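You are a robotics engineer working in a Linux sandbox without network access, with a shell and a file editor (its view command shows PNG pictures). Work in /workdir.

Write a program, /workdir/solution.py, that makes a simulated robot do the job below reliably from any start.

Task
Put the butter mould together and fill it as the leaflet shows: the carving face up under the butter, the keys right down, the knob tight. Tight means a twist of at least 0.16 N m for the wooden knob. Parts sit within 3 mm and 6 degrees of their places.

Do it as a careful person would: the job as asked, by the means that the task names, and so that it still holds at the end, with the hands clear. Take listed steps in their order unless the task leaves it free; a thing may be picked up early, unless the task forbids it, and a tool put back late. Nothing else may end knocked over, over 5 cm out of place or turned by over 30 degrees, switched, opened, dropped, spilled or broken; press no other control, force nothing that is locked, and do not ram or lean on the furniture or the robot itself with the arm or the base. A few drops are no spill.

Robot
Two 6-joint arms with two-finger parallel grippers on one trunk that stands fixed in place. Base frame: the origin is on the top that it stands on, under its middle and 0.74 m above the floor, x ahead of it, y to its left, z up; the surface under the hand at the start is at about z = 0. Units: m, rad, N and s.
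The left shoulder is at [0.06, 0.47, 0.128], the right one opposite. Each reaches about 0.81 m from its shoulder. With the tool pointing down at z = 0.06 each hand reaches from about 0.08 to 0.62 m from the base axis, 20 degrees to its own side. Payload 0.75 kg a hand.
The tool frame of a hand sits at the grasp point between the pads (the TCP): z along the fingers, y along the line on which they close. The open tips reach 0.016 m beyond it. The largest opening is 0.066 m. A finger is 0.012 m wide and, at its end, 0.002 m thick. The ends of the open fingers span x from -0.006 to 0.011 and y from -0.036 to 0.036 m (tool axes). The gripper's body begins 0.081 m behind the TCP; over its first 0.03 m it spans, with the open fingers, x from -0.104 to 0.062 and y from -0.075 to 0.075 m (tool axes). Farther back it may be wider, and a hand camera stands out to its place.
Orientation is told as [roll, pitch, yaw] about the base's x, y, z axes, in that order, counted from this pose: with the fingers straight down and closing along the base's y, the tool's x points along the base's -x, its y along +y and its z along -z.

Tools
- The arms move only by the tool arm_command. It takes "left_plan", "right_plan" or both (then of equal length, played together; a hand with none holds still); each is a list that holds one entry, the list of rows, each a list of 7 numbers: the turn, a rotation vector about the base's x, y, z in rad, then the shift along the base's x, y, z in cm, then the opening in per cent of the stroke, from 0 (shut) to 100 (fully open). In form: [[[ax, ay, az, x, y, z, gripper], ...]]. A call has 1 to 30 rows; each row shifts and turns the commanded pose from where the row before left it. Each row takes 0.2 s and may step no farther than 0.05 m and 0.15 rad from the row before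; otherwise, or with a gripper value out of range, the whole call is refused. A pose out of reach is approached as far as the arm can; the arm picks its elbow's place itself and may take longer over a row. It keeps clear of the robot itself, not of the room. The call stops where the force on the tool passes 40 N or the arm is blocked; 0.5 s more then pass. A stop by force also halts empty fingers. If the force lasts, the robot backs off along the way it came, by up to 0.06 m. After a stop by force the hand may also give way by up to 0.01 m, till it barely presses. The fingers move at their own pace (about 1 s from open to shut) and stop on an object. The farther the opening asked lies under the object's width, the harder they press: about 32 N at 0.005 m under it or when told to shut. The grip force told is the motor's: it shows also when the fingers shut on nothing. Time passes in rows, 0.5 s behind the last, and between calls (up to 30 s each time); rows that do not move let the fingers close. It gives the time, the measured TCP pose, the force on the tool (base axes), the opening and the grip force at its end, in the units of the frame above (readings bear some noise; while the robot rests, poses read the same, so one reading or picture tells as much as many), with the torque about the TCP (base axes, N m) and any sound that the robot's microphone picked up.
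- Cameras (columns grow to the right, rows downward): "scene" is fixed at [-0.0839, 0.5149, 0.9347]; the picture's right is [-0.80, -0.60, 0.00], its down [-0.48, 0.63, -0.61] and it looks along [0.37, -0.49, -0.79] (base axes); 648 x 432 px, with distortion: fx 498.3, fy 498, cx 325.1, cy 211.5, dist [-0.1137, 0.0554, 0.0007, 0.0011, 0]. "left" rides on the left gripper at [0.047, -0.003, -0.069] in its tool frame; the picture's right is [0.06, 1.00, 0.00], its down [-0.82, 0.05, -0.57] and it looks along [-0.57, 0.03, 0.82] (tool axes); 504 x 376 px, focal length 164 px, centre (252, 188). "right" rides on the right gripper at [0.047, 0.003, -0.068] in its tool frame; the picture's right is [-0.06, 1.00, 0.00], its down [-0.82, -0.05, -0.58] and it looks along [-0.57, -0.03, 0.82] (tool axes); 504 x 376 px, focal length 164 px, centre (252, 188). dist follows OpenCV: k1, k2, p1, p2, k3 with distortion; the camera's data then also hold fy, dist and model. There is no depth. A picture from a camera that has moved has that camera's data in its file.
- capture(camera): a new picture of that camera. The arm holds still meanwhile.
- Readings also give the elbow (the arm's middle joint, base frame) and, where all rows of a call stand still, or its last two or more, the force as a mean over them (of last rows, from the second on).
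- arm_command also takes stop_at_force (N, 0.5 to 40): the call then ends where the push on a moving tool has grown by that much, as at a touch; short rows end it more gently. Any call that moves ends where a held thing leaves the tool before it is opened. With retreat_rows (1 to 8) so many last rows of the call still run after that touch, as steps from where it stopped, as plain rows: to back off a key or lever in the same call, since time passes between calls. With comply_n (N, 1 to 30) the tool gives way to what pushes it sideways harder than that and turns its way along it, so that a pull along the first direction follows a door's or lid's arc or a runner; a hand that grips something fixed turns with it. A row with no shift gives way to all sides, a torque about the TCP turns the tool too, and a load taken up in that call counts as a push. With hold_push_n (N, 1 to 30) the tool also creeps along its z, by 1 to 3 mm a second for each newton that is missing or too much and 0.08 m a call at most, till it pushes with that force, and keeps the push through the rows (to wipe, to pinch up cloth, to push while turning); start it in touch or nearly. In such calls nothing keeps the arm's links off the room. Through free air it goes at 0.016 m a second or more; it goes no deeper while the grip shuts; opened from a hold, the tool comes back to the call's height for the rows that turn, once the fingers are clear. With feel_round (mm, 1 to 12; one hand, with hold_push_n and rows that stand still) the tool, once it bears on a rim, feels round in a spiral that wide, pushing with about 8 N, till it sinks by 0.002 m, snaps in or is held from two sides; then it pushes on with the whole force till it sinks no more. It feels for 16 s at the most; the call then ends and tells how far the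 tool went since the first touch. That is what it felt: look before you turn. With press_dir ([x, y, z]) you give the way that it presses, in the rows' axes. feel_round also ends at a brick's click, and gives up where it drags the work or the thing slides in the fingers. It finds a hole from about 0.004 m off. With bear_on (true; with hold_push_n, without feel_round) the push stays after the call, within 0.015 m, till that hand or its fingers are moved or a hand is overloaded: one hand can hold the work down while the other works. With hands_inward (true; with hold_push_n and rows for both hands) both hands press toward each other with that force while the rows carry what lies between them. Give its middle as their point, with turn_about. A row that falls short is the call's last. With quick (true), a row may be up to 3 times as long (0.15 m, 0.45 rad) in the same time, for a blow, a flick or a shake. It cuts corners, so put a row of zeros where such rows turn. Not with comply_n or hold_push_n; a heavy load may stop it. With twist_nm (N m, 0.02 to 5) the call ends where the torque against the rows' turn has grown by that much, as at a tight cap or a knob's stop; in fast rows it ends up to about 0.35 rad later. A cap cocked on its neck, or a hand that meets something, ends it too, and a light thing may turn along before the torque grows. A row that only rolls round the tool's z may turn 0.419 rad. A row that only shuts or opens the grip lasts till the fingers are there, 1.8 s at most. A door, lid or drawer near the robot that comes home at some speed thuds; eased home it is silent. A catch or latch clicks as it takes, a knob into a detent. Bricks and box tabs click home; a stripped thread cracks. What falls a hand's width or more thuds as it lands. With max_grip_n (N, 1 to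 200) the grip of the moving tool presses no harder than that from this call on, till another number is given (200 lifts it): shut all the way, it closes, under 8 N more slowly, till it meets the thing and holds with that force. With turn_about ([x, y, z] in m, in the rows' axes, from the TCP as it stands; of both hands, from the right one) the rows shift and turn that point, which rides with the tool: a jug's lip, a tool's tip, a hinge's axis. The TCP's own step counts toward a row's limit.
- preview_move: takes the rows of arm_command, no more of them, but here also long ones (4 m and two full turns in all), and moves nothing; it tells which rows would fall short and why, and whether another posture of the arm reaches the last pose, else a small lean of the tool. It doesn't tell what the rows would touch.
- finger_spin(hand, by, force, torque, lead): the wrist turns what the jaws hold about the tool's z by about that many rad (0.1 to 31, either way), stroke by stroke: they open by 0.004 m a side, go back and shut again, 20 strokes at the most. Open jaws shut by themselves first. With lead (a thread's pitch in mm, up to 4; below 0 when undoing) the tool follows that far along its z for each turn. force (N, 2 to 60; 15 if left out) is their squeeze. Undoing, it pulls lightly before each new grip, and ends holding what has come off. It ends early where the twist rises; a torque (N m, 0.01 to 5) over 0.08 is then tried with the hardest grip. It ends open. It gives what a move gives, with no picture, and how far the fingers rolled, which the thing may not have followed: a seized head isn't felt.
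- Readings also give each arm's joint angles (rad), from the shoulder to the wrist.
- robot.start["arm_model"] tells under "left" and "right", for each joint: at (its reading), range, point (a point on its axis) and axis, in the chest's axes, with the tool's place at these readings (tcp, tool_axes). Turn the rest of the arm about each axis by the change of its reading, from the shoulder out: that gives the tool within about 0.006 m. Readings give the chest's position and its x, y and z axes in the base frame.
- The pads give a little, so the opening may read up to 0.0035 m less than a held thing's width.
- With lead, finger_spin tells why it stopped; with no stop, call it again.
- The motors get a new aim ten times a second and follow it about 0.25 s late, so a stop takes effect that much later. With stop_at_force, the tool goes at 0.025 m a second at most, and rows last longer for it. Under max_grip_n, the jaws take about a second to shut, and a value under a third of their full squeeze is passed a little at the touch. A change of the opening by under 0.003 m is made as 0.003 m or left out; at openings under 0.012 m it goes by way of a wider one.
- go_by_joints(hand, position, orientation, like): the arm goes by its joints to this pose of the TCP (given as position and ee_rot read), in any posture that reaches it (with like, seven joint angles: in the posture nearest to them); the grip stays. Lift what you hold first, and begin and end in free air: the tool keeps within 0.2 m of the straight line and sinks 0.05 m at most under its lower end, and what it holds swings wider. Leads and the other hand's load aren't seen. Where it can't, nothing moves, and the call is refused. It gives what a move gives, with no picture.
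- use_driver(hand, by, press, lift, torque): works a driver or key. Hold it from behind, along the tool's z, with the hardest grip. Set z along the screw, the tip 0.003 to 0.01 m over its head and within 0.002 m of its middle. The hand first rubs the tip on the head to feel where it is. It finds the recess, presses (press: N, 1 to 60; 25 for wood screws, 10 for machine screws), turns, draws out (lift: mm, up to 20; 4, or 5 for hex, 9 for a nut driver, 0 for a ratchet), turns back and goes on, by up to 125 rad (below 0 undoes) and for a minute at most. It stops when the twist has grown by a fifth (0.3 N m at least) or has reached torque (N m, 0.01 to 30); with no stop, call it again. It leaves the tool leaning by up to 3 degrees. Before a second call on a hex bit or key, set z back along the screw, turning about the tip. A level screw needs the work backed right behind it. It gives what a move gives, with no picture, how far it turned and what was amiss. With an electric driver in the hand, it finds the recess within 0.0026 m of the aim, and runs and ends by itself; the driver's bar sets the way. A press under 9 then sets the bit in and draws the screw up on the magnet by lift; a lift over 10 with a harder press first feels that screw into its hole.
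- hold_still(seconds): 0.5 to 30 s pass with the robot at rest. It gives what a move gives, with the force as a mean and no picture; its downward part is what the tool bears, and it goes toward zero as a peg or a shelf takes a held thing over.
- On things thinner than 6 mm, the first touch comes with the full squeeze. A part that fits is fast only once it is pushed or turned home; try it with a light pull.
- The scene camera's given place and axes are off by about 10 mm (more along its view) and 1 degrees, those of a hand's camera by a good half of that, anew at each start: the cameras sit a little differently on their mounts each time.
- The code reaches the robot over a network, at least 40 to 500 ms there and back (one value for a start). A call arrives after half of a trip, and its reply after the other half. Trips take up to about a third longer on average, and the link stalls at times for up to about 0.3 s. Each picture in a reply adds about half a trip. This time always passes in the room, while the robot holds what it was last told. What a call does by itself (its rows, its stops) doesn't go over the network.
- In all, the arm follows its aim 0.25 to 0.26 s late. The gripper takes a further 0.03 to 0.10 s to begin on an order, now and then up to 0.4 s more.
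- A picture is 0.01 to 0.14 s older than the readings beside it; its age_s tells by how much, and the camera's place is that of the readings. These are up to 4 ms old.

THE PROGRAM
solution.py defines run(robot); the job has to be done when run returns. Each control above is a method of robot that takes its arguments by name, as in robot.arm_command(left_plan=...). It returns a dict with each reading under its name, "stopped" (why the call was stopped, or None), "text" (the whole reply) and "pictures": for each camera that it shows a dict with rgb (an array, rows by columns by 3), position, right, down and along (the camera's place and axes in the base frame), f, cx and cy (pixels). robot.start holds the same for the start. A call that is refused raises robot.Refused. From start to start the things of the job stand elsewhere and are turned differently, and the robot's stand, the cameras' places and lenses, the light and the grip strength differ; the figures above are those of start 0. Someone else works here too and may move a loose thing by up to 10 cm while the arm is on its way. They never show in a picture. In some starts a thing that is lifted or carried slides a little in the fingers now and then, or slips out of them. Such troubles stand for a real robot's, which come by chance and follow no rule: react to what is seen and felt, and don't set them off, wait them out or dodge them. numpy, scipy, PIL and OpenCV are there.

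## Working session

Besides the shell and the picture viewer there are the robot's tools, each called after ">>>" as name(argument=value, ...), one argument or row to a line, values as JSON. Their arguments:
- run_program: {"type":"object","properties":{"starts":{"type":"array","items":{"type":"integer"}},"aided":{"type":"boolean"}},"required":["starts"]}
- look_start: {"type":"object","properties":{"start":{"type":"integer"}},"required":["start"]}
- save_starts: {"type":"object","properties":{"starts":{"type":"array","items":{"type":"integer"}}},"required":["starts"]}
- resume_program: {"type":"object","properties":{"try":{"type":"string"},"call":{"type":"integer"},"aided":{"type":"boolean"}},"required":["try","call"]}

Start 0 reads:
t: 0.0
left_position: [0.351, 0.0481, 0.2157]
left_ee_rot: [0.012, 0.007, -0.002]
left_contact_force: [-0.7, 0.7, -0.8]
left_wrist_torque: [-0.05, -0.04, 0.0]
left_grip_width: 0.066
left_grasp_force: 0.0
left_joint angles: [0.967, 0.639, 0.0, 0.656, 0.0, 1.862, 0.963]
left_elbow: [0.189, 0.2832, 0.3331]
right_position: [0.3208, -0.2691, 0.2801]
right_ee_rot: [-0.005, 0.005, 0.0]
right_contact_force: [-0.2, 0.6, 0.4]
right_wrist_torque: [0.02, -0.01, 0.0]
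right_grip_width: 0.066
right_grasp_force: 0.0
right_joint angles: [0.656, -0.084, 0.0, 1.494, 0.0, 1.738, 0.656]
right_elbow: [0.087, -0.449, 0.4319]
chest position: [-0.0001, 0.0, 0.1278]
chest axes: [[1.0, -0.0002, 0.0], [0.0002, 1.0, 0.0], [0.0, 0.0, 1.0]]
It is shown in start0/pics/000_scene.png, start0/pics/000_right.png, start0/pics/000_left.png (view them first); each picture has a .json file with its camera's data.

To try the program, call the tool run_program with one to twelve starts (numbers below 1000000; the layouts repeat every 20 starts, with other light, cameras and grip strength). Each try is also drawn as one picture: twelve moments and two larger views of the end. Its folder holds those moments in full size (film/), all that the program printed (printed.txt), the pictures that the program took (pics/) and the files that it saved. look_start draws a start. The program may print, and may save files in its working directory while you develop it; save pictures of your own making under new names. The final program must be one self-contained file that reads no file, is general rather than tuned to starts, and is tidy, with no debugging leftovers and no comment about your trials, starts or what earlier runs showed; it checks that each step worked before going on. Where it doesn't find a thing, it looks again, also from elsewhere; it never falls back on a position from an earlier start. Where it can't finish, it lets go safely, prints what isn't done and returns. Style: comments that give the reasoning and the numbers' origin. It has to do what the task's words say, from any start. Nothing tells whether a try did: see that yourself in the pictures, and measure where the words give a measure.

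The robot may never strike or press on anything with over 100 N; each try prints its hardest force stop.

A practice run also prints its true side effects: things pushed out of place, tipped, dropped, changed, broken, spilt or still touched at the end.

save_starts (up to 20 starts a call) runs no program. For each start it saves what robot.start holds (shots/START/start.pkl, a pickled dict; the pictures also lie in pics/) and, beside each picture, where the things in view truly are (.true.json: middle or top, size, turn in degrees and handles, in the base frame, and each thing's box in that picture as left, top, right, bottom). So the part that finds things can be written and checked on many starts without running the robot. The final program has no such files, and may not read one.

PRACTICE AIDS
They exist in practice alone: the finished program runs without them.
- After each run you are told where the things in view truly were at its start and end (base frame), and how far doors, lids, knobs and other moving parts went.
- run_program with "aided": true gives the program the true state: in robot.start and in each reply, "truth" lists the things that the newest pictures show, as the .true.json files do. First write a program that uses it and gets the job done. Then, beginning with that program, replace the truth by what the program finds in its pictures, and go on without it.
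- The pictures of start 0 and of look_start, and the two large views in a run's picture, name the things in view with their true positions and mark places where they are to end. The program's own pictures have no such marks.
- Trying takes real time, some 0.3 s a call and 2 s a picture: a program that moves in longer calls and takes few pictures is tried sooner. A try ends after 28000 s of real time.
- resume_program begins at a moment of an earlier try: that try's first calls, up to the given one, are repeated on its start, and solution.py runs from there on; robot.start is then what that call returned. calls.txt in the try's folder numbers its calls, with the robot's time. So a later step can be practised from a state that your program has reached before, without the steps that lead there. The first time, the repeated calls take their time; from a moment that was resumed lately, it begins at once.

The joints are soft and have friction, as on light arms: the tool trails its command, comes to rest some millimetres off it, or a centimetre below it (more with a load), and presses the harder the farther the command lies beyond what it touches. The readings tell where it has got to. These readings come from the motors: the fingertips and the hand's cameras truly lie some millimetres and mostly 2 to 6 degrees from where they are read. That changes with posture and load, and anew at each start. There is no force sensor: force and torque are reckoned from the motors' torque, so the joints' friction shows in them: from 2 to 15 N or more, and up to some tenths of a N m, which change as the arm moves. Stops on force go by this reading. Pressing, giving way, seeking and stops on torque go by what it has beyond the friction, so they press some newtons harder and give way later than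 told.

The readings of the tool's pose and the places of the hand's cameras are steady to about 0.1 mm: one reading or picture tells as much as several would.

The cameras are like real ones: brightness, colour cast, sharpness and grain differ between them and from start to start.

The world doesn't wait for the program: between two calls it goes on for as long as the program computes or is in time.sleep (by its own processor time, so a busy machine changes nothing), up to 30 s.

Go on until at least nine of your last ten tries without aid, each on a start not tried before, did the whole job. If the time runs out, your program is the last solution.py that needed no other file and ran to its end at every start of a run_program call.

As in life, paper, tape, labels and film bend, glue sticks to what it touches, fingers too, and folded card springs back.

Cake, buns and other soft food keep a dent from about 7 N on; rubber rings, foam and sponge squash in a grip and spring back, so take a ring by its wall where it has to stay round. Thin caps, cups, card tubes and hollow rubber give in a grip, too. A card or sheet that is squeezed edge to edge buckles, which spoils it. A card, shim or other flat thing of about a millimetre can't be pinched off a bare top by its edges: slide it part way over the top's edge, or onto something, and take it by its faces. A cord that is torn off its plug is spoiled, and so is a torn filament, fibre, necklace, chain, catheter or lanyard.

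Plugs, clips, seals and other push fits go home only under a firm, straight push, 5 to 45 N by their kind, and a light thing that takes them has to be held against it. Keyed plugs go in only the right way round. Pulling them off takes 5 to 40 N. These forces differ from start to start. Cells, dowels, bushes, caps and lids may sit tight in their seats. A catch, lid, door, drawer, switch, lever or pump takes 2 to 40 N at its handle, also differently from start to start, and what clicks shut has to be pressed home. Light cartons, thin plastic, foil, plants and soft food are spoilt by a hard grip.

```bash
cd /workdir; ls -laR . | head -50; cat start0/pics/*.json; nproc; python3 -c "import cv2,scipy,numpy;print(cv2.__version__,scipy.__version__,numpy.__version__)"
```

```text
.:
total 16
drwxr-xr-x  4 agent agent 4096 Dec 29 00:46 .
drwxr-xr-x 22 root  root  4096 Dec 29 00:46 ..
drwxr-xr-x  2 agent agent 4096 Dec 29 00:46 pics
drwxr-xr-x  3 agent agent 4096 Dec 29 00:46 start0

./pics:
total 8
drwxr-xr-x 2 agent agent 4096 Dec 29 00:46 .
drwxr-xr-x 4 agent agent 4096 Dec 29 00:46 ..

./start0:
total 12
drwxr-xr-x 3 agent agent 4096 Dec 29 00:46 .
drwxr-xr-x 4 agent agent 4096 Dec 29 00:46 ..
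drwxr-xr-x 2 agent agent 4096 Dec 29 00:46 pics

./start0/pics:
total 1060
drwxr-xr-x 2 agent agent   4096 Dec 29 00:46 .
drwxr-xr-x 3 agent agent   4096 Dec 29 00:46 ..
-rw-r--r-- 1 agent agent    197 Jan  1  1970 000_left.json
-rw-r--r-- 1 agent agent 310262 Jan  1  1970 000_left.png
-rw-r--r-- 1 agent agent    198 Jan  1  1970 000_right.json
-rw-r--r-- 1 agent agent 291103 Jan  1  1970 000_right.png
-rw-r--r-- 1 agent agent    275 Jan  1  1970 000_scene.json
-rw-r--r-- 1 agent agent 457876 Jan  1  1970 000_scene.png
{"position": [0.3052, 0.0443, 0.2843], "right": [-0.0568, 0.9984, 0.0121], "down": [0.8209, 0.0398, 0.5697], "along": [0.5682, 0.0423, -0.8218], "f": 163.5, "cx": 252.0, "cy": 188.0, "age_s": 0.03}{"position": [0.2741, -0.2665, 0.3479], "right": [0.0614, 0.9981, -0.0055], "down": [0.8194, -0.0473, 0.5714], "along": [0.57, -0.0396, -0.8207], "f": 163.5, "cx": 252.0, "cy": 188.0, "age_s": 0.04}{"position": [-0.0839, 0.5149, 0.9347], "right": [-0.7987, -0.6018, 0.0], "down": [-0.4763, 0.6322, -0.6111], "along": [0.3677, -0.488, -0.7916], "f": 498.3, "cx": 325.1, "cy": 211.5, "fy": 498.0, "dist": [-0.1137, 0.0554, 0.0007, 0.0011, 0], "model": "radial", "age_s": 0.1}2
4.12.0 1.16.1 2.3.5
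```

View /workdir/start0/pics/000_scene.png

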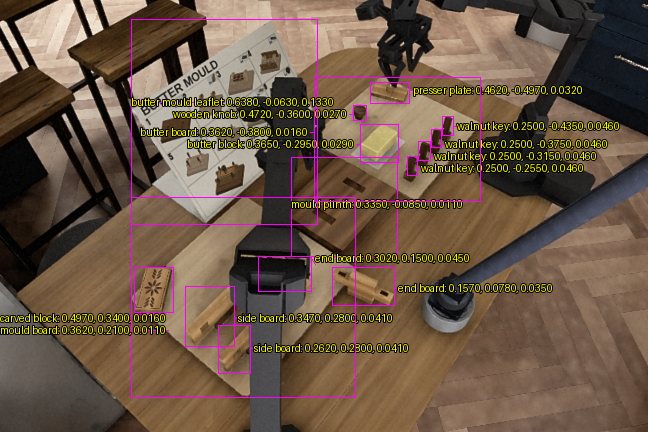

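View /workdir/start0/pics/000_right.png

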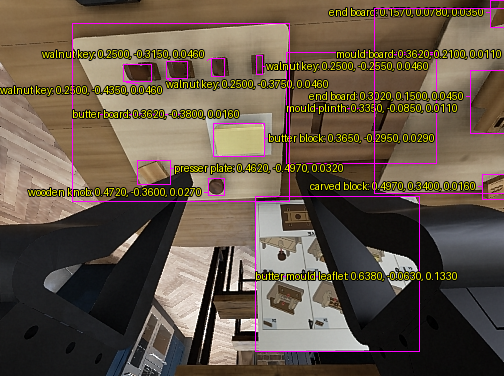

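View /workdir/start0/pics/000_left.png

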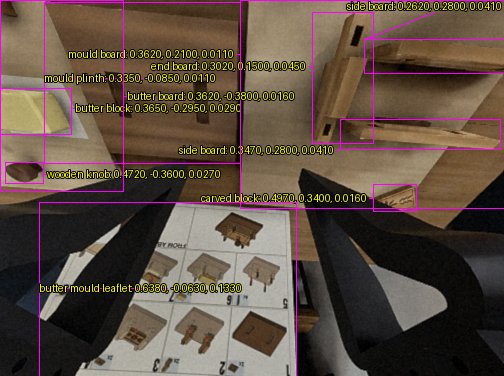

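>>> save_starts(
  starts=[0,1,2,3,4,5,6,7,8,9,10,11,12,13,14,15,16,17,18,19],
)

```text
shots/0: start.pkl, pics/000_scene.true.json, pics/000_right.true.json, pics/000_left.true.json
shots/1: start.pkl, pics/000_scene.true.json, pics/000_right.true.json, pics/000_left.true.json
shots/2: start.pkl, pics/000_scene.true.json, pics/000_right.true.json, pics/000_left.true.json
shots/3: start.pkl, pics/000_scene.true.json, pics/000_right.true.json, pics/000_left.true.json
shots/4: start.pkl, pics/000_scene.true.json, pics/000_right.true.json, pics/000_left.true.json
shots/5: start.pkl, pics/000_scene.true.json, pics/000_right.true.json, pics/000_left.true.json
shots/6: start.pkl, pics/000_scene.true.json, pics/000_right.true.json, pics/000_left.true.json
shots/7: start.pkl, pics/000_scene.true.json, pics/000_right.true.json, pics/000_left.true.json
shots/8: start.pkl, pics/000_scene.true.json, pics/000_right.true.json, pics/000_left.true.json
shots/9: start.pkl, pics/000_scene.true.json, pics/000_right.true.json, pics/000_left.true.json
shots/10: start.pkl, pics/000_scene.true.json, pics/000_right.true.json, pics/000_left.true.json
shots/11: start.pkl, pics/000_scene.true.json, pics/000_right.true.json, pics/000_left.true.json
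shots/12: start.pkl, pics/000_scene.true.json, pics/000_right.true.json, pics/000_left.true.json
shots/13: start.pkl, pics/000_scene.true.json, pics/000_right.true.json, pics/000_left.true.json
shots/14: start.pkl, pics/000_scene.true.json, pics/000_right.true.json, pics/000_left.true.json
shots/15: start.pkl, pics/000_scene.true.json, pics/000_right.true.json, pics/000_left.true.json
shots/16: start.pkl, pics/000_scene.true.json, pics/000_right.true.json, pics/000_left.true.json
shots/17: start.pkl, pics/000_scene.true.json, pics/000_right.true.json, pics/000_left.true.json
shots/18: start.pkl, pics/000_scene.true.json, pics/000_right.true.json, pics/000_left.true.json
shots/19: start.pkl, pics/000_scene.true.json, pics/000_right.true.json, pics/000_left.true.json
```

```bash
cd /workdir; ls -R shots/0; cat shots/0/pics/000_scene.true.json; python3 -c "
import pickle
d=pickle.load(open('shots/0/start.pkl','rb'))
for k,v in d.items():
    if k!='pictures': print(k,':',v)
"
```

```text
shots/0:
pics
start.pkl

shots/0/pics:
000_left.json
000_left.png
000_left.true.json
000_right.json
000_right.png
000_right.true.json
000_scene.json
000_scene.png
000_scene.true.json
{"time_s": 0.0, "things": [{"name": "mould plinth", "centre": [0.335, -0.085, 0.011], "size": [0.22, 0.18, 0.022], "yaw": -90.0, "tilt": 0, "foot_top_z": [0.0, 0.022], "box": [291, 157, 397, 256]}, {"name": "end board", "centre": [0.302, 0.15, 0.045], "size": [0.018, 0.128, 0.07], "yaw": -90.0, "tilt": 0, "foot_top_z": [0.01, 0.08], "box": [258, 256, 311, 291]}, {"name": "side board", "centre": [0.262, 0.28, 0.041], "size": [0.18, 0.012, 0.062], "yaw": -90.0, "tilt": 0, "foot_top_z": [0.01, 0.072], "box": [218, 325, 250, 373]}, {"name": "end board", "centre": [0.157, 0.078, 0.035], "size": [0.018, 0.128, 0.07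], "yaw": -81.0, "tilt": 0, "foot_top_z": [0.0, 0.07], "box": [332, 267, 394, 305]}, {"name": "side board", "centre": [0.347, 0.28, 0.041], "size": [0.18, 0.012, 0.062], "yaw": -90.0, "tilt": 0, "foot_top_z": [0.01, 0.072], "box": [185, 286, 234, 346]}, {"name": "walnut key", "centre": [0.25, -0.255, 0.046], "size": [0.007, 0.019, 0.072], "yaw": -90.0, "tilt": 0, "foot_top_z": [0.01, 0.082], "box": [407, 156, 417, 175]}, {"name": "walnut key", "centre": [0.25, -0.315, 0.046], "size": [0.007, 0.019, 0.072], "yaw": -90.0, "tilt": 0, "foot_top_z": [0.01, 0.082], "box": [418, 141, 430, 160]}, {"name": "walnut key", "centre": [0.25, -0.375, 0.046], "size": [0.007, 0.019, 0.072], "yaw": -90.0, "tilt": 0, "foot_top_z": [0.01, 0.082], "box": [431, 129, 441, 147]}, {"name": "walnut key", "centre": [0.25, -0.435, 0.046], "size": [0.007, 0.019, 0.072], "yaw": -90.0, "tilt": 0, "foot_top_z": [0.01, 0.082], "box": [442, 116, 453, 135]}, {"name": "carved block", "centre": [0.497, 0.34, 0.016], "size": [0.099, 0.055, 0.012], "yaw": -54.0, "tilt": 0, "foot_top_z": [0.01, 0.022], "box": [134, 267, 173, 312]}, {"name": "butter block", "centre": [0.365, -0.295, 0.029], "size": [0.096, 0.052, 0.038], "yaw": -90.0, "tilt": 0, "foot_top_z": [0.01, 0.048], "box": [360, 124, 398, 162]}, {"name": "presser plate", "centre": [0.462, -0.497, 0.032], "size": [0.098, 0.054, 0.044], "yaw": -163.0, "tilt": 0, "foot_top_z": [0.01, 0.054], "box": [370, 82, 409, 103]}, {"name": "wooden knob", "centre": [0.472, -0.36, 0.027], "size": [0.036, 0.036, 0.033], "yaw": -90.0, "tilt": 0, "foot_top_z": [0.01, 0.043], "box": [353, 105, 366, 120]}, {"name": "mould board", "centre": [0.362, 0.21, 0.011], "size": [0.35, 0.33, 0.022], "yaw": -90.0, "tilt": 0, "foot_top_z": [0.0, 0.022], "box": [131, 197, 355, 397]}, {"name":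 "butter board", "centre": [0.362, -0.38, 0.016], "size": [0.35, 0.33, 0.032], "yaw": -90.0, "tilt": 0, "foot_top_z": [0.0, 0.032], "box": [314, 77, 480, 201]}, {"name": "butter mould leaflet", "centre": [0.638, -0.063, 0.133], "size": [0.42, 0.193, 0.265], "yaw": -90.0, "tilt": 0, "foot_top_z": [0.0, 0.265], "box": [131, 19, 317, 224]}]}stopped : None
text : t: 0.0
left_position: [0.351, 0.0481, 0.2157]
left_ee_rot: [0.012, 0.007, -0.002]
left_contact_force: [-0.7, 0.7, -0.8]
left_wrist_torque: [-0.05, -0.04, 0.0]
left_grip_width: 0.066
left_grasp_force: 0.0
left_joint angles: [0.967, 0.639, 0.0, 0.656, 0.0, 1.862, 0.963]
left_elbow: [0.189, 0.2832, 0.3331]
right_position: [0.3208, -0.2691, 0.2801]
right_ee_rot: [-0.005, 0.005, 0.0]
right_contact_force: [-0.2, 0.6, 0.4]
right_wrist_torque: [0.02, -0.01, 0.0]
right_grip_width: 0.066
right_grasp_force: 0.0
right_joint angles: [0.656, -0.084, 0.0, 1.494, 0.0, 1.738, 0.656]
right_elbow: [0.087, -0.449, 0.4319]
chest position: [-0.0001, 0.0, 0.1278]
chest axes: [[1.0, -0.0002, 0.0], [0.0002, 1.0, 0.0], [0.0, 0.0, 1.0]]
t : 0.0
left_position : [0.351, 0.0481, 0.2157]
left_ee_rot : [0.012, 0.007, -0.002]
left_contact_force : [-0.7, 0.7, -0.8]
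left_wrist_torque : [-0.05, -0.04, 0.0]
left_grip_width : 0.066
left_grasp_force : 0.0
left_joint angles : [0.967, 0.639, 0.0, 0.656, 0.0, 1.862, 0.963]
left_elbow : [0.189, 0.2832, 0.3331]
right_position : [0.3208, -0.2691, 0.2801]
right_ee_rot : [-0.005, 0.005, 0.0]
right_contact_force : [-0.2, 0.6, 0.4]
right_wrist_torque : [0.02, -0.01, 0.0]
right_grip_width : 0.066
right_grasp_force : 0.0
right_joint angles : [0.656, -0.084, 0.0, 1.494, 0.0, 1.738, 0.656]
right_elbow : [0.087, -0.449, 0.4319]
chest position : [-0.0001, 0.0, 0.1278]
chest axes : [[1.0, -0.0002, 0.0], [0.0002, 1.0, 0.0], [0.0, 0.0, 1.0]]
arm_model : {'left': {'at': [0.96674, 0.63844, 0.0, 0.65607, 0.00017, 1.86157, 0.96429], 'range': [[-3.05433, 3.05433], [-1.81514, 1.22173], [0.0, 0.0], [0.03491, 3.10669], [-3.05433, 3.05433], [-1.8326, 2.19911], [-3.05433, 3.05433]], 'point': [[0.06, 0.47, -0.048], [0.06, 0.47, 0.0], [0.06, 0.47, 0.0], [0.1887, 0.2835, 0.2055], [0.298, 0.1251, 0.26], [0.3526, 0.0459, 0.2873], [0.3517, 0.0472, 0.1826]], 'axis': [[0.0, 0.0, -1.0], [0.8231, 0.5679, 0.0], [0.0, 0.0, 0.0], [0.8231, 0.5679, 0.0], [-0.5464, 0.7918, -0.2729], [0.8231, 0.5679, -0.0001], [0.0083, -0.0118, 0.9999]], 'slides': [False, False, False, False, False, False, False], 'tcp': [0.351, 0.0483, 0.0876], 'tool_axes': [[-1.0, 0.0018, 0.0075], [0.0019, 0.9999, 0.0118], [-0.0075, 0.0118, -0.9999]]}, 'right': {'at': [0.65677, -0.0829, 0.0, 1.494, -0.00052, 1.73835, 0.65642], 'range': [[-3.05433, 3.05433], [-1.81514, 1.22173], [0.0, 0.0], [0.03491, 3.10669], [-3.05433, 3.05433], [-1.8326, 2.19911], [-3.05433, 3.05433]], 'point': [[0.06, -0.47, -0.048], [0.06, -0.47, 0.0], [0.06, -0.47, 0.0], [0.0873, -0.4489, 0.3039], [0.2437, -0.3284, 0.3358], [0.3219, -0.2681, 0.3517], [0.3213, -0.2687, 0.247]], 'axis': [[0.0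, 0.0, 1.0], [-0.6105, 0.792, 0.0], [0.0, 0.0, 0.0], [-0.6105, 0.792, 0.0], [0.7819, 0.6027, 0.1592], [-0.6104, 0.7921, -0.0006], [-0.0058, -0.0052, -1.0]], 'slides': [False, False, False, False, False, False, False], 'tcp': [0.3208, -0.2692, 0.152], 'tool_axes': [[-1.0, 0.0006, 0.005], [0.0006, 1.0, -0.0052], [-0.005, -0.0052, -1.0]]}}
```

```bash
cd /workdir; python3 -c "
import json
for s in range(20):
    d=json.load(open(f'shots/{s}/pics/000_scene.true.json'))
    print('---',s)
    for t in d['things']:
        print('  ',t['name'],t['centre'],t['size'],t['yaw'],t['tilt'], [k for k in t if k not in ('name','centre','size','yaw','tilt','foot_top_z','box')])
" > all.txt; head -120 all.txt
python3 -c "
from PIL import Image
for k in range(2):
  im=Image.new('RGB',(648*3,432*4))
  for i in range(10):
    im.paste(Image.open(f'shots/{k*10+i}/pics/000_scene.png'),((i%3)*648,(i//3)*432))
  im.save(f'pics/sheet{k}.png')
"
```

```text
--- 0
   mould plinth [0.335, -0.085, 0.011] [0.22, 0.18, 0.022] -90.0 0 []
   end board [0.302, 0.15, 0.045] [0.018, 0.128, 0.07] -90.0 0 []
   side board [0.262, 0.28, 0.041] [0.18, 0.012, 0.062] -90.0 0 []
   end board [0.157, 0.078, 0.035] [0.018, 0.128, 0.07] -81.0 0 []
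   side board [0.347, 0.28, 0.041] [0.18, 0.012, 0.062] -90.0 0 []
   walnut key [0.25, -0.255, 0.046] [0.007, 0.019, 0.072] -90.0 0 []
   walnut key [0.25, -0.315, 0.046] [0.007, 0.019, 0.072] -90.0 0 []
   walnut key [0.25, -0.375, 0.046] [0.007, 0.019, 0.072] -90.0 0 []
   walnut key [0.25, -0.435, 0.046] [0.007, 0.019, 0.072] -90.0 0 []
   carved block [0.497, 0.34, 0.016] [0.099, 0.055, 0.012] -54.0 0 []
   butter block [0.365, -0.295, 0.029] [0.096, 0.052, 0.038] -90.0 0 []
   presser plate [0.462, -0.497, 0.032] [0.098, 0.054, 0.044] -163.0 0 []
   wooden knob [0.472, -0.36, 0.027] [0.036, 0.036, 0.033] -90.0 0 []
   mould board [0.362, 0.21, 0.011] [0.35, 0.33, 0.022] -90.0 0 []
   butter board [0.362, -0.38, 0.016] [0.35, 0.33, 0.032] -90.0 0 []
   butter mould leaflet [0.638, -0.063, 0.133] [0.42, 0.193, 0.265] -90.0 0 []
--- 1
   mould plinth [0.335, 0.015, 0.011] [0.22, 0.18, 0.022] -90.0 0 []
   end board [0.302, 0.25, 0.045] [0.018, 0.128, 0.07] -90.0 0 []
   side board [0.262, 0.38, 0.041] [0.18, 0.012, 0.062] -90.0 0 []
   end board [0.302, 0.18, 0.045] [0.018, 0.128, 0.07] -90.0 0 []
   side board [0.347, 0.38, 0.041] [0.18, 0.012, 0.062] -90.0 0 []
   walnut key [0.25, -0.155, 0.046] [0.007, 0.019, 0.072] -90.0 0 []
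   walnut key [0.25, -0.215, 0.046] [0.007, 0.019, 0.072] -90.0 0 []
   walnut key [0.25, -0.275, 0.046] [0.007, 0.019, 0.072] -90.0 0 []
   walnut key [0.25, -0.335, 0.046] [0.007, 0.019, 0.072] -90.0 0 []
   carved block [0.453, 0.277, 0.016] [0.099, 0.055, 0.012] 24.0 0 []
   butter block [0.365, -0.195, 0.029] [0.096, 0.052, 0.038] -90.0 0 []
   presser plate [0.334, -0.331, 0.032] [0.098, 0.054, 0.044] -70.0 0 []
   wooden knob [0.472, -0.26, 0.027] [0.036, 0.036, 0.033] -90.0 0 []
   butter board [0.362, -0.28, 0.016] [0.35, 0.33, 0.032] -90.0 0 []
   mould board [0.362, 0.31, 0.011] [0.35, 0.33, 0.022] -90.0 0 []
   butter mould leaflet [0.636, 0.022, 0.133] [0.42, 0.193, 0.265] -90.0 0 []
--- 2
   mould plinth [0.335, 0.015, 0.011] [0.22, 0.18, 0.022] -90.0 0 []
   end board [0.305, 0.32, 0.045] [0.018, 0.128, 0.07] 179.0 0 []
   side board [0.262, 0.38, 0.041] [0.18, 0.012, 0.062] -90.0 0 []
   end board [0.302, 0.18, 0.045] [0.018, 0.128, 0.07] -90.0 0 []
   side board [0.347, 0.38, 0.041] [0.18, 0.012, 0.062] -90.0 0 []
   walnut key [0.251, -0.155, 0.046] [0.007, 0.019, 0.072] -90.0 2 []
   walnut key [0.25, -0.215, 0.046] [0.007, 0.019, 0.072] -90.0 0 []
   walnut key [0.25, -0.275, 0.046] [0.007, 0.019, 0.072] -90.0 0 []
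   walnut key [0.25, -0.335, 0.046] [0.007, 0.019, 0.072] -90.0 0 []
   carved block [0.481, 0.382, 0.016] [0.099, 0.055, 0.012] -49.0 0 []
   butter block [0.365, -0.195, 0.029] [0.096, 0.052, 0.038] -90.0 0 []
   presser plate [0.459, -0.379, 0.032] [0.098, 0.054, 0.044] -164.0 0 []
   wooden knob [0.44, -0.26, 0.027] [0.036, 0.036, 0.033] 25.0 0 []
   butter board [0.362, -0.28, 0.016] [0.35, 0.33, 0.032] -90.0 0 []
   mould board [0.362, 0.31, 0.011] [0.35, 0.33, 0.022] -90.0 0 []
   butter mould leaflet [0.635, 0.015, 0.133] [0.42, 0.193, 0.265] -90.0 0 []
--- 3
   mould plinth [0.335, 0.015, 0.011] [0.22, 0.18, 0.022] -90.0 0 []
   end board [0.302, 0.25, 0.045] [0.018, 0.128, 0.07] -90.0 0 []
   side board [0.262, 0.38, 0.041] [0.18, 0.012, 0.062] -90.0 0 []
   end board [0.218, 0.166, 0.045] [0.018, 0.128, 0.07] -91.0 0 []
   side board [0.347, 0.38, 0.041] [0.18, 0.012, 0.062] -90.0 0 []
   walnut key [0.251, -0.155, 0.046] [0.007, 0.019, 0.072] -90.0 1 []
   walnut key [0.25, -0.215, 0.046] [0.007, 0.019, 0.072] -90.0 0 []
   walnut key [0.25, -0.275, 0.046] [0.007, 0.019, 0.072] -90.0 0 []
   walnut key [0.25, -0.335, 0.046] [0.007, 0.019, 0.072] -90.0 0 []
   carved block [0.488, 0.328, 0.016] [0.099, 0.055, 0.012] 37.0 0 []
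   butter block [0.463, -0.162, 0.029] [0.096, 0.052, 0.038] 114.0 0 []
   presser plate [0.389, -0.431, 0.032] [0.098, 0.054, 0.044] -168.0 0 []
   wooden knob [0.472, -0.26, 0.027] [0.036, 0.036, 0.033] -90.0 0 []
   butter board [0.362, -0.28, 0.016] [0.35, 0.33, 0.032] -90.0 0 []
   mould board [0.362, 0.31, 0.011] [0.35, 0.33, 0.022] -90.0 0 []
   butter mould leaflet [0.635, 0.015, 0.133] [0.42, 0.193, 0.265] -90.0 0 []
--- 4
   mould plinth [0.335, 0.015, 0.011] [0.22, 0.18, 0.022] -90.0 0 []
   end board [0.302, 0.25, 0.045] [0.018, 0.128, 0.07] -90.0 0 []
   side board [0.262, 0.38, 0.041] [0.18, 0.012, 0.062] -90.0 0 []
   end board [0.302, 0.345, 0.045] [0.018, 0.128, 0.07] -3.0 0 []
   side board [0.347, 0.38, 0.041] [0.18, 0.012, 0.062] -90.0 0 []
   walnut key [0.251, -0.155, 0.046] [0.007, 0.019, 0.072] -90.0 1 []
   walnut key [0.25, -0.215, 0.046] [0.007, 0.019, 0.072] -90.0 0 []
   walnut key [0.25, -0.275, 0.046] [0.007, 0.019, 0.072] -90.0 0 []
   walnut key [0.25, -0.335, 0.046] [0.007, 0.019, 0.072] -90.0 0 []
   carved block [0.479, 0.311, 0.016] [0.099, 0.055, 0.012] -25.0 0 []
   butter block [0.422, -0.161, 0.029] [0.096, 0.052, 0.038] 15.0 0 []
   presser plate [0.502, -0.324, 0.032] [0.098, 0.054, 0.044] -180.0 0 []
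   wooden knob [0.472, -0.26, 0.027] [0.036, 0.036, 0.033] -90.0 0 []
   butter board [0.362, -0.28, 0.016] [0.35, 0.33, 0.032] -90.0 0 []
   mould board [0.362, 0.31, 0.011] [0.35, 0.33, 0.022] -90.0 0 []
   butter mould leaflet [0.635, 0.015, 0.133] [0.42, 0.193, 0.265] -90.0 0 []
--- 5
   mould plinth [0.335, 0.015, 0.011] [0.22, 0.18, 0.022] -90.0 0 []
   end board [0.301, 0.412, 0.045] [0.018, 0.128, 0.07] 2.0 0 []
   side board [0.262, 0.38, 0.041] [0.18, 0.012, 0.062] -90.0 0 []
   end board [0.302, 0.18, 0.045] [0.018, 0.128, 0.07] -90.0 0 []
   side board [0.347, 0.38, 0.041] [0.18, 0.012, 0.062] -90.0 0 []
   walnut key [0.251, -0.155, 0.046] [0.007, 0.019, 0.072] -90.0 1 []
   walnut key [0.25, -0.215, 0.046] [0.007, 0.019, 0.072] -90.0 0 []
   walnut key [0.25, -0.275, 0.046] [0.007, 0.019, 0.072] -90.0 0 []
   walnut key [0.25, -0.335, 0.046] [0.007, 0.019, 0.072] -90.0 0 []
   carved block [0.482, 0.341, 0.016] [0.099, 0.055, 0.012] 61.0 0 []
   butter block [0.472, -0.088, 0.027] [0.096, 0.052, 0.038] 88.0 9 []
   presser plate [0.385, -0.388, 0.032] [0.098, 0.054, 0.044] -15.0 0 []
   wooden knob [0.472, -0.26, 0.027] [0.036, 0.036, 0.033] -90.0 0 []
   mould board [0.362, 0.31, 0.011] [0.35, 0.33, 0.022] -90.0 0 []
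   butter board [0.362, -0.28, 0.016] [0.35, 0.33, 0.032] -90.0 0 []
   butter mould leaflet [0.635, 0.015, 0.133] [0.42, 0.193, 0.265] -90.0 0 []
--- 6
   mould plinth [0.335, 0.015, 0.011] [0.22, 0.18, 0.022] -90.0 0 []
   end board [0.302, 0.25, 0.045] [0.018, 0.128, 0.07] -90.0 0 []
   side board [0.262, 0.38, 0.041] [0.18, 0.012, 0.062] -90.0 0 []
   end board [0.302, 0.18, 0.045] [0.018, 0.128, 0.07] -90.0 0 []
   side board [0.347, 0.38, 0.041] [0.18, 0.012, 0.062] -90.0 0 []
   walnut key [0.251, -0.155, 0.046] [0.007, 0.019, 0.072] -90.0 1 []
   walnut key [0.25, -0.215, 0.046] [0.007, 0.019, 0.072] -90.0 0 []
   walnut key [0.25, -0.275, 0.046] [0.007, 0.019, 0.072] -90.0 0 []
   walnut key [0.25, -0.335, 0.046] [0.007, 0.019, 0.072] -90.0 0 []
   carved block [0.506, 0.388, 0.016] [0.099, 0.055, 0.012] -148.0 0 []
   butter block [0.428, -0.164, 0.029] [0.096, 0.052, 0.038] -71.0 0 []
   presser plate [0.502, -0.345, 0.032] [0.098, 0.054, 0.044] 24.0 0 []
   wooden knob [0.472, -0.26, 0.027] [0.036, 0.036, 0.033] -90.0 0 []
   mould board [0.362, 0.31, 0.011] [0.35, 0.33, 0.022] -90.0 0 []
   butter board [0.362, -0.28, 0.016] [0.35, 0.33, 0.032] -90.0 0 []
   butter mould leaflet [0.635, 0.015, 0.133] [0.42, 0.193, 0.265] -90.0 0 []
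--- 7
```

View /workdir/pics/sheet0.png

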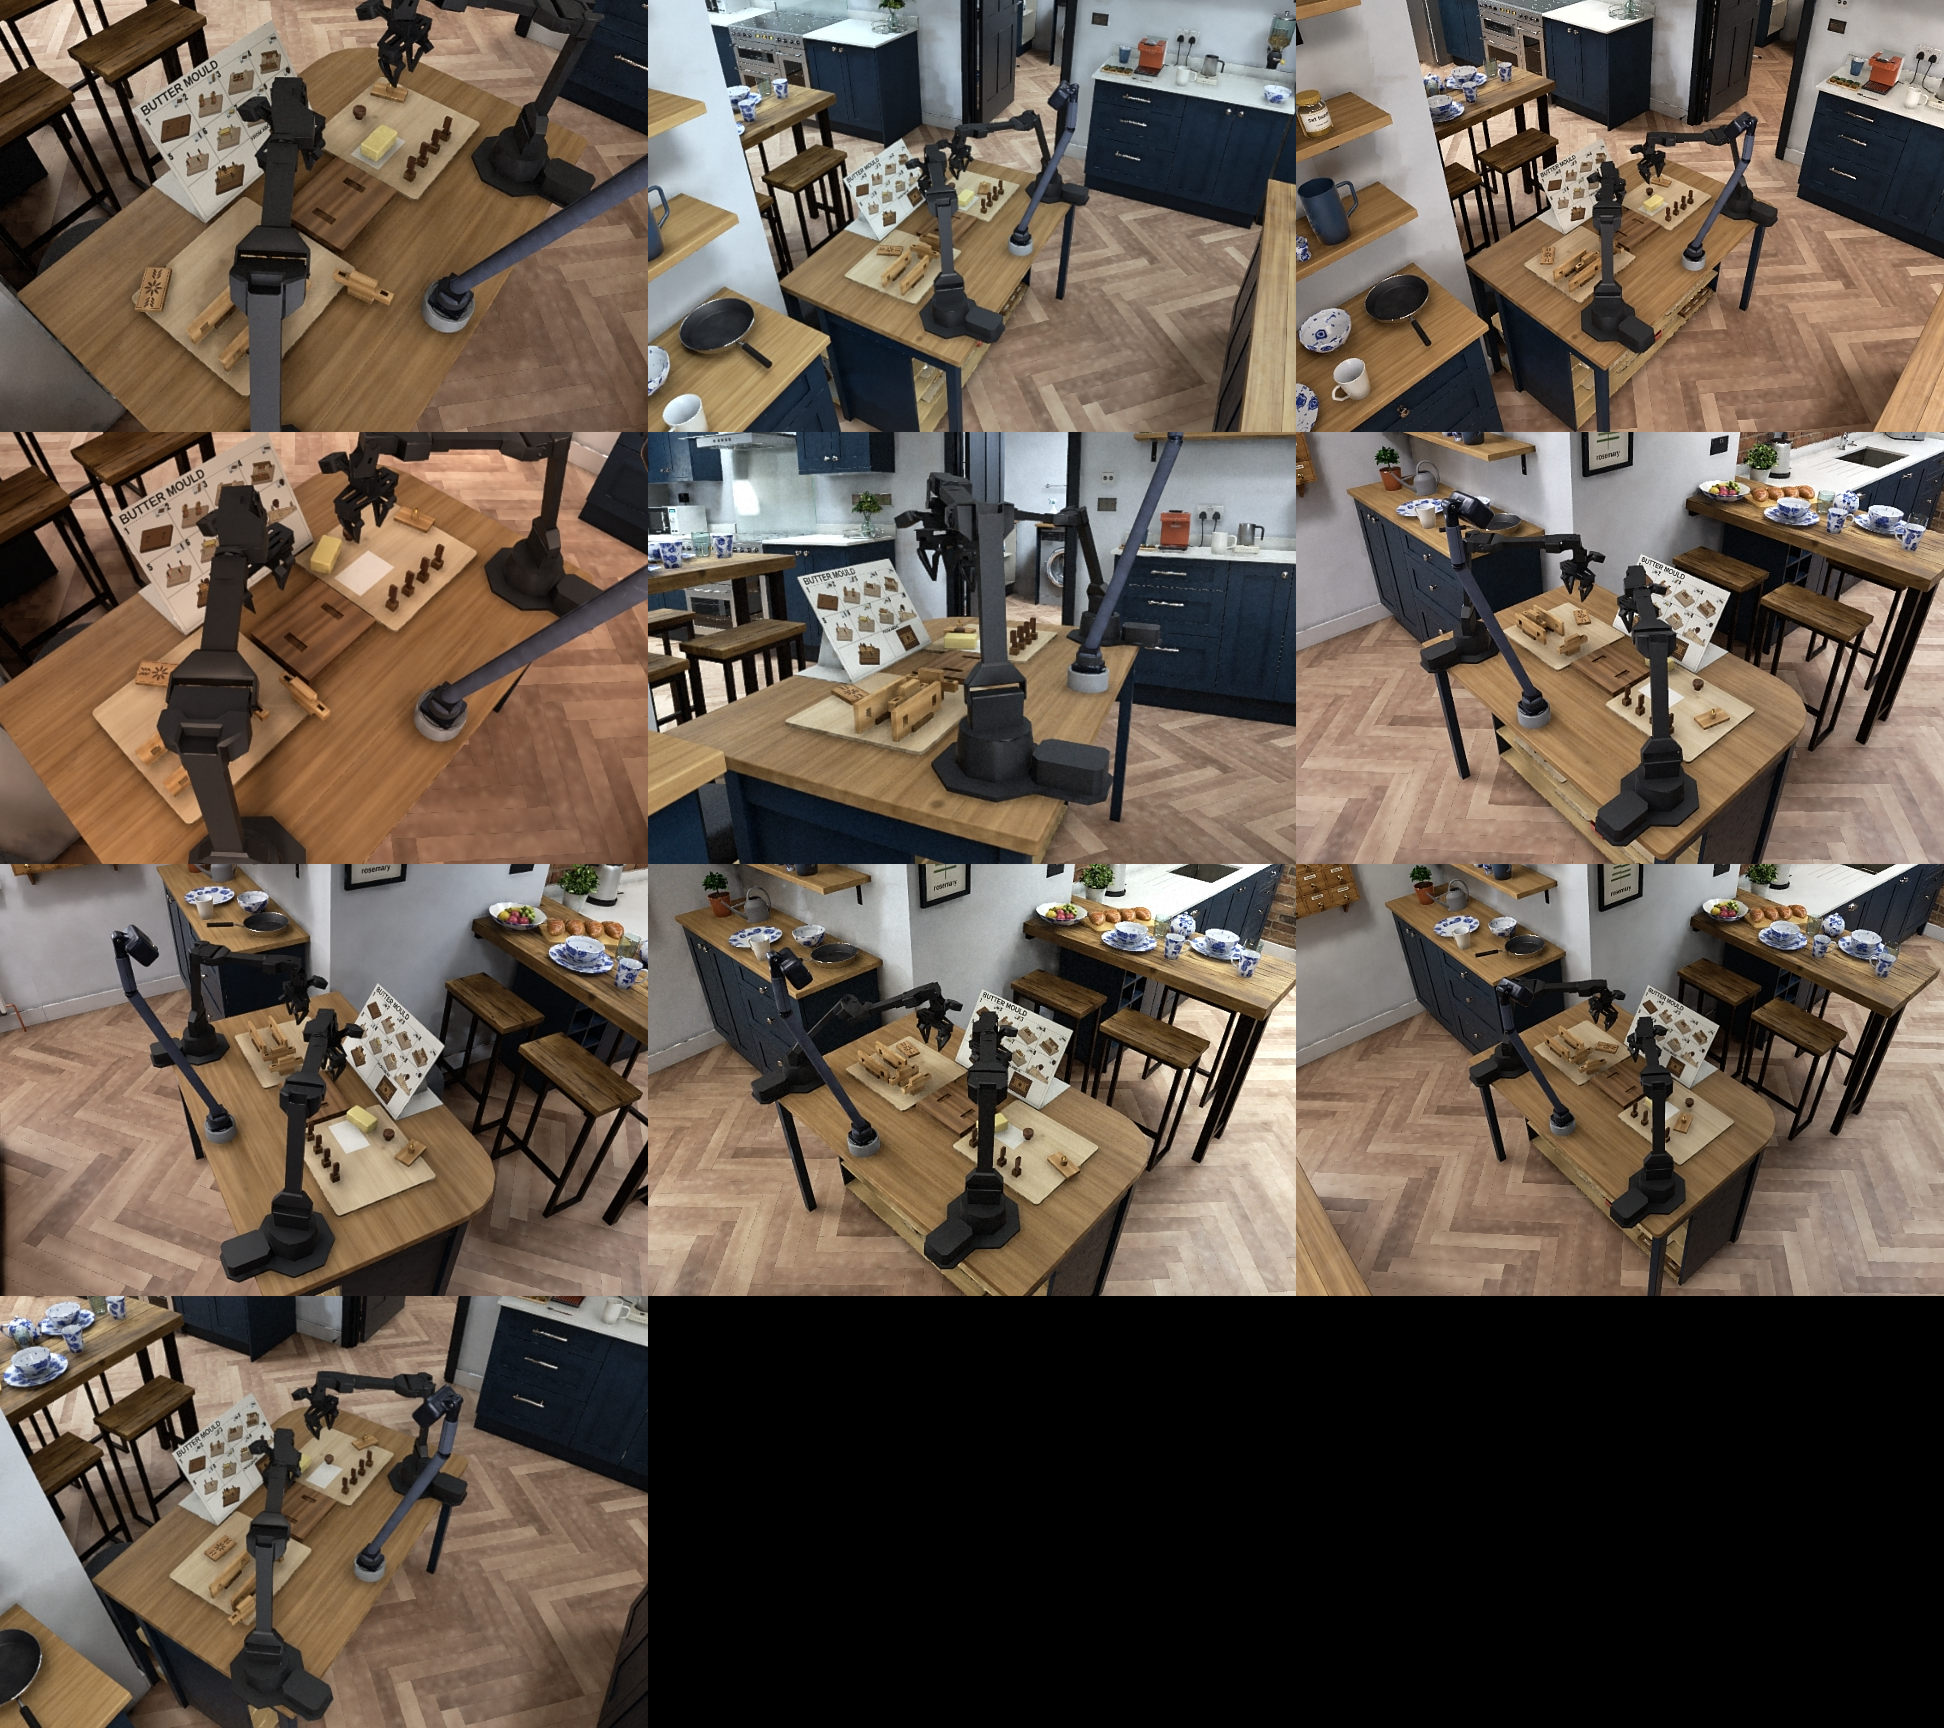

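```bash
cd /workdir; python3 -c "
import json,pickle
for s in range(20):
    T={}
    for c in ('scene',):
        d=json.load(open(f'shots/{s}/pics/000_{c}.true.json'))
    print('---',s, len(d['things']))
    for t in d['things']:
        if t['name'] in ('mould board','butter board','butter mould leaflet'): continue
        print(t['name'][:6],t['centre'][:3],t['yaw'],t['tilt'] or '',end='; ')
    print()
    p=pickle.load(open(f'shots/{s}/start.pkl','rb'))
    print(p['left_position'],p['right_position'],p['chest position'],p['arm_model']['left']['point'][0],p['pictures']['left']['f'],p['pictures']['right']['f'],p['pictures']['left']['rgb'].shape)
" | sed -n '19,200p'
python3 -c "
import matplotlib; print(matplotlib.__version__)"; pip list 2>/dev/null | head -50; which gcc g++ cc
```

```text
--- 6 16
mould  [0.335, 0.015, 0.011] -90.0 ; end bo [0.302, 0.25, 0.045] -90.0 ; side b [0.262, 0.38, 0.041] -90.0 ; end bo [0.302, 0.18, 0.045] -90.0 ; side b [0.347, 0.38, 0.041] -90.0 ; walnut [0.251, -0.155, 0.046] -90.0 1; walnut [0.25, -0.215, 0.046] -90.0 ; walnut [0.25, -0.275, 0.046] -90.0 ; walnut [0.25, -0.335, 0.046] -90.0 ; carved [0.506, 0.388, 0.016] -148.0 ; butter [0.428, -0.164, 0.029] -71.0 ; presse [0.502, -0.345, 0.032] 24.0 ; wooden [0.472, -0.26, 0.027] -90.0 ; 
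[0.3588, 0.2156, 0.2172] [0.3383, -0.104, 0.2158] [-0.0002, 0.0001, 0.1281] [0.06, 0.47, -0.048] 163.5 163.5 (376, 504, 3)
--- 7 16
mould  [0.335, -0.085, 0.011] -90.0 ; end bo [0.302, 0.15, 0.045] -90.0 ; side b [0.262, 0.28, 0.041] -90.0 ; end bo [0.302, 0.08, 0.045] -90.0 ; side b [0.347, 0.28, 0.041] -90.0 ; walnut [0.251, -0.255, 0.046] -90.0 1; walnut [0.25, -0.315, 0.046] -90.0 ; walnut [0.25, -0.375, 0.046] -90.0 ; walnut [0.25, -0.435, 0.046] -90.0 ; carved [0.45, 0.304, 0.016] 81.0 ; butter [0.344, -0.247, 0.029] -18.0 ; presse [0.374, -0.519, 0.032] -103.0 ; wooden [0.396, -0.359, 0.027] 143.0 ; 
[0.3535, 0.0325, 0.2153] [0.36, -0.2126, 0.2173] [-0.0, -0.0002, 0.1279] [0.06, 0.47, -0.048] 163.5 163.5 (376, 504, 3)
--- 8 16
mould  [0.335, 0.015, 0.011] -90.0 ; end bo [0.302, 0.25, 0.045] -90.0 ; side b [0.262, 0.38, 0.041] -90.0 ; end bo [0.293, 0.161, 0.045] -104.0 ; side b [0.347, 0.38, 0.041] -90.0 ; walnut [0.251, -0.155, 0.046] -90.0 1; walnut [0.25, -0.215, 0.046] -90.0 ; walnut [0.25, -0.275, 0.046] -90.0 ; walnut [0.25, -0.335, 0.046] -90.0 ; carved [0.449, 0.244, 0.016] -61.0 ; butter [0.371, -0.163, 0.029] 2.0 ; presse [0.361, -0.32, 0.032] 26.0 ; wooden [0.455, -0.267, 0.027] -52.0 ; 
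[0.3752, 0.1861, 0.2167] [0.3352, -0.1133, 0.2161] [0.0002, -0.0, 0.1279] [0.06, 0.47, -0.048] 163.5 163.5 (376, 504, 3)
--- 9 16
mould  [0.335, -0.085, 0.011] -90.0 ; end bo [0.302, 0.15, 0.045] -90.0 ; side b [0.262, 0.28, 0.041] -90.0 ; end bo [0.22, 0.358, 0.045] 173.0 ; side b [0.347, 0.28, 0.041] -90.0 ; walnut [0.251, -0.255, 0.046] -90.0 1; walnut [0.25, -0.315, 0.046] -90.0 ; walnut [0.25, -0.375, 0.046] -90.0 ; walnut [0.25, -0.435, 0.046] -90.0 ; carved [0.455, 0.205, 0.016] -96.0 ; butter [0.464, -0.269, 0.029] 92.0 ; presse [0.328, -0.543, 0.032] -115.0 ; wooden [0.386, -0.362, 0.027] 60.0 ; 
[0.2824, 0.0674, 0.2739] [0.3405, -0.2435, 0.2653] [0.0, -0.0001, 0.1282] [0.06, 0.47, -0.048] 163.5 163.5 (376, 504, 3)
--- 10 16
mould  [0.335, 0.015, 0.011] -90.0 ; end bo [0.302, 0.25, 0.045] -90.0 ; side b [0.262, 0.38, 0.041] -90.0 ; end bo [0.158, 0.163, 0.035] -95.0 ; side b [0.347, 0.38, 0.041] -90.0 ; walnut [0.251, -0.155, 0.046] -90.0 1; walnut [0.25, -0.215, 0.046] -90.0 ; walnut [0.25, -0.275, 0.046] -90.0 ; walnut [0.25, -0.335, 0.046] -90.0 ; carved [0.464, 0.271, 0.016] 88.0 ; butter [0.383, -0.176, 0.029] -4.0 ; presse [0.386, -0.377, 0.032] 14.0 ; wooden [0.472, -0.26, 0.027] -90.0 ; 
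[0.3147, 0.1632, 0.2818] [0.3201, -0.1523, 0.2767] [-0.0001, -0.0001, 0.1279] [0.06, 0.47, -0.048] 163.5 163.5 (376, 504, 3)
--- 11 16
mould  [0.335, 0.065, 0.011] -90.0 ; end bo [0.302, 0.3, 0.045] -90.0 ; side b [0.262, 0.43, 0.041] -90.0 ; end bo [0.283, 0.239, 0.045] -95.0 ; side b [0.347, 0.43, 0.041] -90.0 ; walnut [0.251, -0.105, 0.046] -90.0 1; walnut [0.25, -0.165, 0.046] -90.0 ; walnut [0.25, -0.225, 0.046] -90.0 ; walnut [0.25, -0.285, 0.046] -90.0 ; carved [0.468, 0.296, 0.016] 112.0 ; butter [0.466, -0.123, 0.029] 59.0 ; presse [0.453, -0.348, 0.032] 13.0 ; wooden [0.472, -0.21, 0.027] -90.0 ; 
[0.2969, 0.1942, 0.2782] [0.3422, -0.0913, 0.2164] [0.0, -0.0001, 0.128] [0.06, 0.47, -0.048] 163.5 163.5 (376, 504, 3)
--- 12 16
mould  [0.335, 0.015, 0.011] -90.0 ; end bo [0.302, 0.25, 0.045] -90.0 ; side b [0.262, 0.38, 0.041] -90.0 ; end bo [0.302, 0.18, 0.045] -90.0 ; side b [0.347, 0.38, 0.041] -90.0 ; walnut [0.251, -0.155, 0.046] -90.0 1; walnut [0.25, -0.215, 0.046] -90.0 ; walnut [0.25, -0.275, 0.046] -90.0 ; walnut [0.25, -0.335, 0.046] -90.0 ; carved [0.468, 0.261, 0.016] 127.0 ; butter [0.404, -0.15, 0.029] 176.0 ; presse [0.346, -0.379, 0.032] -77.0 ; wooden [0.438, -0.272, 0.027] -167.0 ; 
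[0.3337, 0.1205, 0.2642] [0.3113, -0.1684, 0.2625] [-0.0001, -0.0, 0.128] [0.06, 0.47, -0.048] 163.5 163.5 (376, 504, 3)
--- 13 16
mould  [0.335, 0.015, 0.011] -90.0 ; end bo [0.302, 0.25, 0.045] -90.0 ; side b [0.262, 0.38, 0.041] -90.0 ; end bo [0.162, 0.149, 0.035] -73.0 ; side b [0.347, 0.38, 0.041] -90.0 ; walnut [0.251, -0.155, 0.046] -90.0 1; walnut [0.25, -0.215, 0.046] -90.0 ; walnut [0.25, -0.275, 0.046] -90.0 ; walnut [0.25, -0.335, 0.046] -90.0 ; carved [0.481, 0.289, 0.016] 110.0 ; butter [0.343, -0.184, 0.029] 176.0 ; presse [0.37, -0.377, 0.032] 83.0 ; wooden [0.472, -0.26, 0.027] -90.0 ; 
[0.3685, 0.198, 0.2165] [0.3317, -0.1239, 0.2164] [0.0001, 0.0001, 0.1283] [0.06, 0.47, -0.048] 163.5 163.5 (376, 504, 3)
--- 14 16
mould  [0.335, -0.085, 0.011] -90.0 ; end bo [0.302, 0.15, 0.045] -90.0 ; side b [0.262, 0.28, 0.041] -90.0 ; end bo [0.213, 0.063, 0.045] -86.0 ; side b [0.347, 0.28, 0.041] -90.0 ; walnut [0.251, -0.255, 0.046] -90.0 1; walnut [0.25, -0.315, 0.046] -90.0 ; walnut [0.25, -0.375, 0.046] -90.0 ; walnut [0.25, -0.435, 0.046] -90.0 ; carved [0.452, 0.179, 0.016] -149.0 ; butter [0.386, -0.299, 0.029] 28.0 ; presse [0.467, -0.463, 0.032] -109.0 ; wooden [0.472, -0.36, 0.027] -90.0 ; 
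[0.2908, 0.0078, 0.2175] [0.3285, -0.2598, 0.274] [-0.0001, -0.0001, 0.1279] [0.06, 0.47, -0.048] 163.5 163.5 (376, 504, 3)
--- 15 16
mould  [0.335, 0.065, 0.011] -90.0 ; end bo [0.302, 0.3, 0.045] -90.0 ; side b [0.262, 0.43, 0.041] -90.0 ; end bo [0.302, 0.23, 0.045] -90.0 ; side b [0.347, 0.43, 0.041] -90.0 ; walnut [0.251, -0.105, 0.046] -90.0 1; walnut [0.25, -0.165, 0.046] -90.0 ; walnut [0.25, -0.225, 0.046] -90.0 ; walnut [0.25, -0.285, 0.046] -90.0 ; carved [0.499, 0.428, 0.016] -57.0 ; butter [0.393, -0.087, 0.029] 180.0 ; presse [0.328, -0.394, 0.032] -164.0 ; wooden [0.442, -0.22, 0.027] -108.0 ; 
[0.31, 0.1728, 0.2592] [0.3375, -0.1078, 0.2165] [-0.0001, -0.0, 0.1281] [0.06, 0.47, -0.048] 163.5 163.5 (376, 504, 3)
--- 16 16
mould  [0.335, 0.065, 0.011] -90.0 ; end bo [0.302, 0.3, 0.045] -90.0 ; side b [0.262, 0.43, 0.041] -90.0 ; end bo [0.302, 0.23, 0.045] -90.0 ; side b [0.347, 0.43, 0.041] -90.0 ; walnut [0.251, -0.105, 0.046] -90.0 1; walnut [0.25, -0.165, 0.046] -90.0 ; walnut [0.25, -0.225, 0.046] -90.0 ; walnut [0.25, -0.285, 0.046] -90.0 ; carved [0.486, 0.485, 0.016] -4.0 ; butter [0.355, -0.134, 0.029] 77.0 ; presse [0.404, -0.332, 0.032] 173.0 ; wooden [0.472, -0.21, 0.027] -90.0 ; 
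[0.4079, 0.3328, 0.2177] [0.3516, -0.0425, 0.2152] [-0.0001, 0.0001, 0.128] [0.06, 0.47, -0.048] 163.5 163.5 (376, 504, 3)
--- 17 16
mould  [0.335, 0.015, 0.011] -90.0 ; end bo [0.305, 0.304, 0.045] -3.0 ; side b [0.262, 0.38, 0.041] -90.0 ; end bo [0.178, 0.141, 0.035] 161.0 ; side b [0.347, 0.38, 0.041] -90.0 ; walnut [0.251, -0.155, 0.046] -90.0 1; walnut [0.25, -0.215, 0.046] -90.0 ; walnut [0.25, -0.275, 0.046] -90.0 ; walnut [0.25, -0.335, 0.046] -90.0 ; carved [0.419, 0.388, 0.016] -10.0 ; butter [0.411, -0.189, 0.029] 180.0 ; presse [0.358, -0.409, 0.032] -10.0 ; wooden [0.472, -0.26, 0.027] -90.0 ; 
[0.324, 0.1433, 0.2169] [0.3305, -0.1274, 0.2169] [-0.0001, 0.0, 0.128] [0.06, 0.47, -0.048] 163.5 163.5 (376, 504, 3)
--- 18 16
mould  [0.335, 0.015, 0.011] -90.0 ; end bo [0.302, 0.25, 0.045] -90.0 ; side b [0.262, 0.38, 0.041] -90.0 ; end bo [0.302, 0.18, 0.045] -90.0 ; side b [0.347, 0.38, 0.041] -90.0 ; walnut [0.251, -0.155, 0.046] -90.0 1; walnut [0.25, -0.215, 0.046] -90.0 ; walnut [0.25, -0.275, 0.046] -90.0 ; walnut [0.25, -0.335, 0.046] -90.0 ; carved [0.49, 0.342, 0.016] 102.0 ; butter [0.425, -0.164, 0.029] -2.0 ; presse [0.401, -0.341, 0.032] -94.0 ; wooden [0.472, -0.26, 0.027] -90.0 ; 
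[0.3304, 0.1288, 0.2463] [0.3364, -0.1112, 0.2158] [-0.0001, 0.0, 0.128] [0.06, 0.47, -0.048] 163.5 163.5 (376, 504, 3)
--- 19 16
mould  [0.335, -0.085, 0.011] -90.0 ; end bo [0.302, 0.15, 0.045] -90.0 ; side b [0.262, 0.28, 0.041] -90.0 ; end bo [0.297, 0.376, 0.045] -175.0 ; side b [0.347, 0.28, 0.041] -90.0 ; walnut [0.25, -0.255, 0.046] -90.0 ; walnut [0.25, -0.315, 0.046] -90.0 ; walnut [0.25, -0.375, 0.046] -90.0 ; walnut [0.25, -0.435, 0.046] -90.0 ; carved [0.505, 0.196, 0.016] 136.0 ; butter [0.365, -0.295, 0.029] -90.0 ; presse [0.508, -0.456, 0.032] -131.0 ; wooden [0.472, -0.36, 0.027] -90.0 ; 
[0.3435, 0.0873, 0.2154] [0.306, -0.1772, 0.2485] [-0.0001, 0.0, 0.1281] [0.06, 0.47, -0.048] 163.5 163.5 (376, 504, 3)Traceback (most recent call last):
  File "<string>", line 2, in <module>
    import matplotlib; print(matplotlib.__version__)
    ^^^^^^^^^^^^^^^^^
ModuleNotFoundError: No module named 'matplotlib'
which: no gcc in (/usr/local/sbin:/usr/local/bin:/usr/sbin:/usr/bin:/sbin:/bin)
which: no g++ in (/usr/local/sbin:/usr/local/bin:/usr/sbin:/usr/bin:/sbin:/bin)
which: no cc in (/usr/local/sbin:/usr/local/bin:/usr/sbin:/usr/bin:/sbin:/bin)
```

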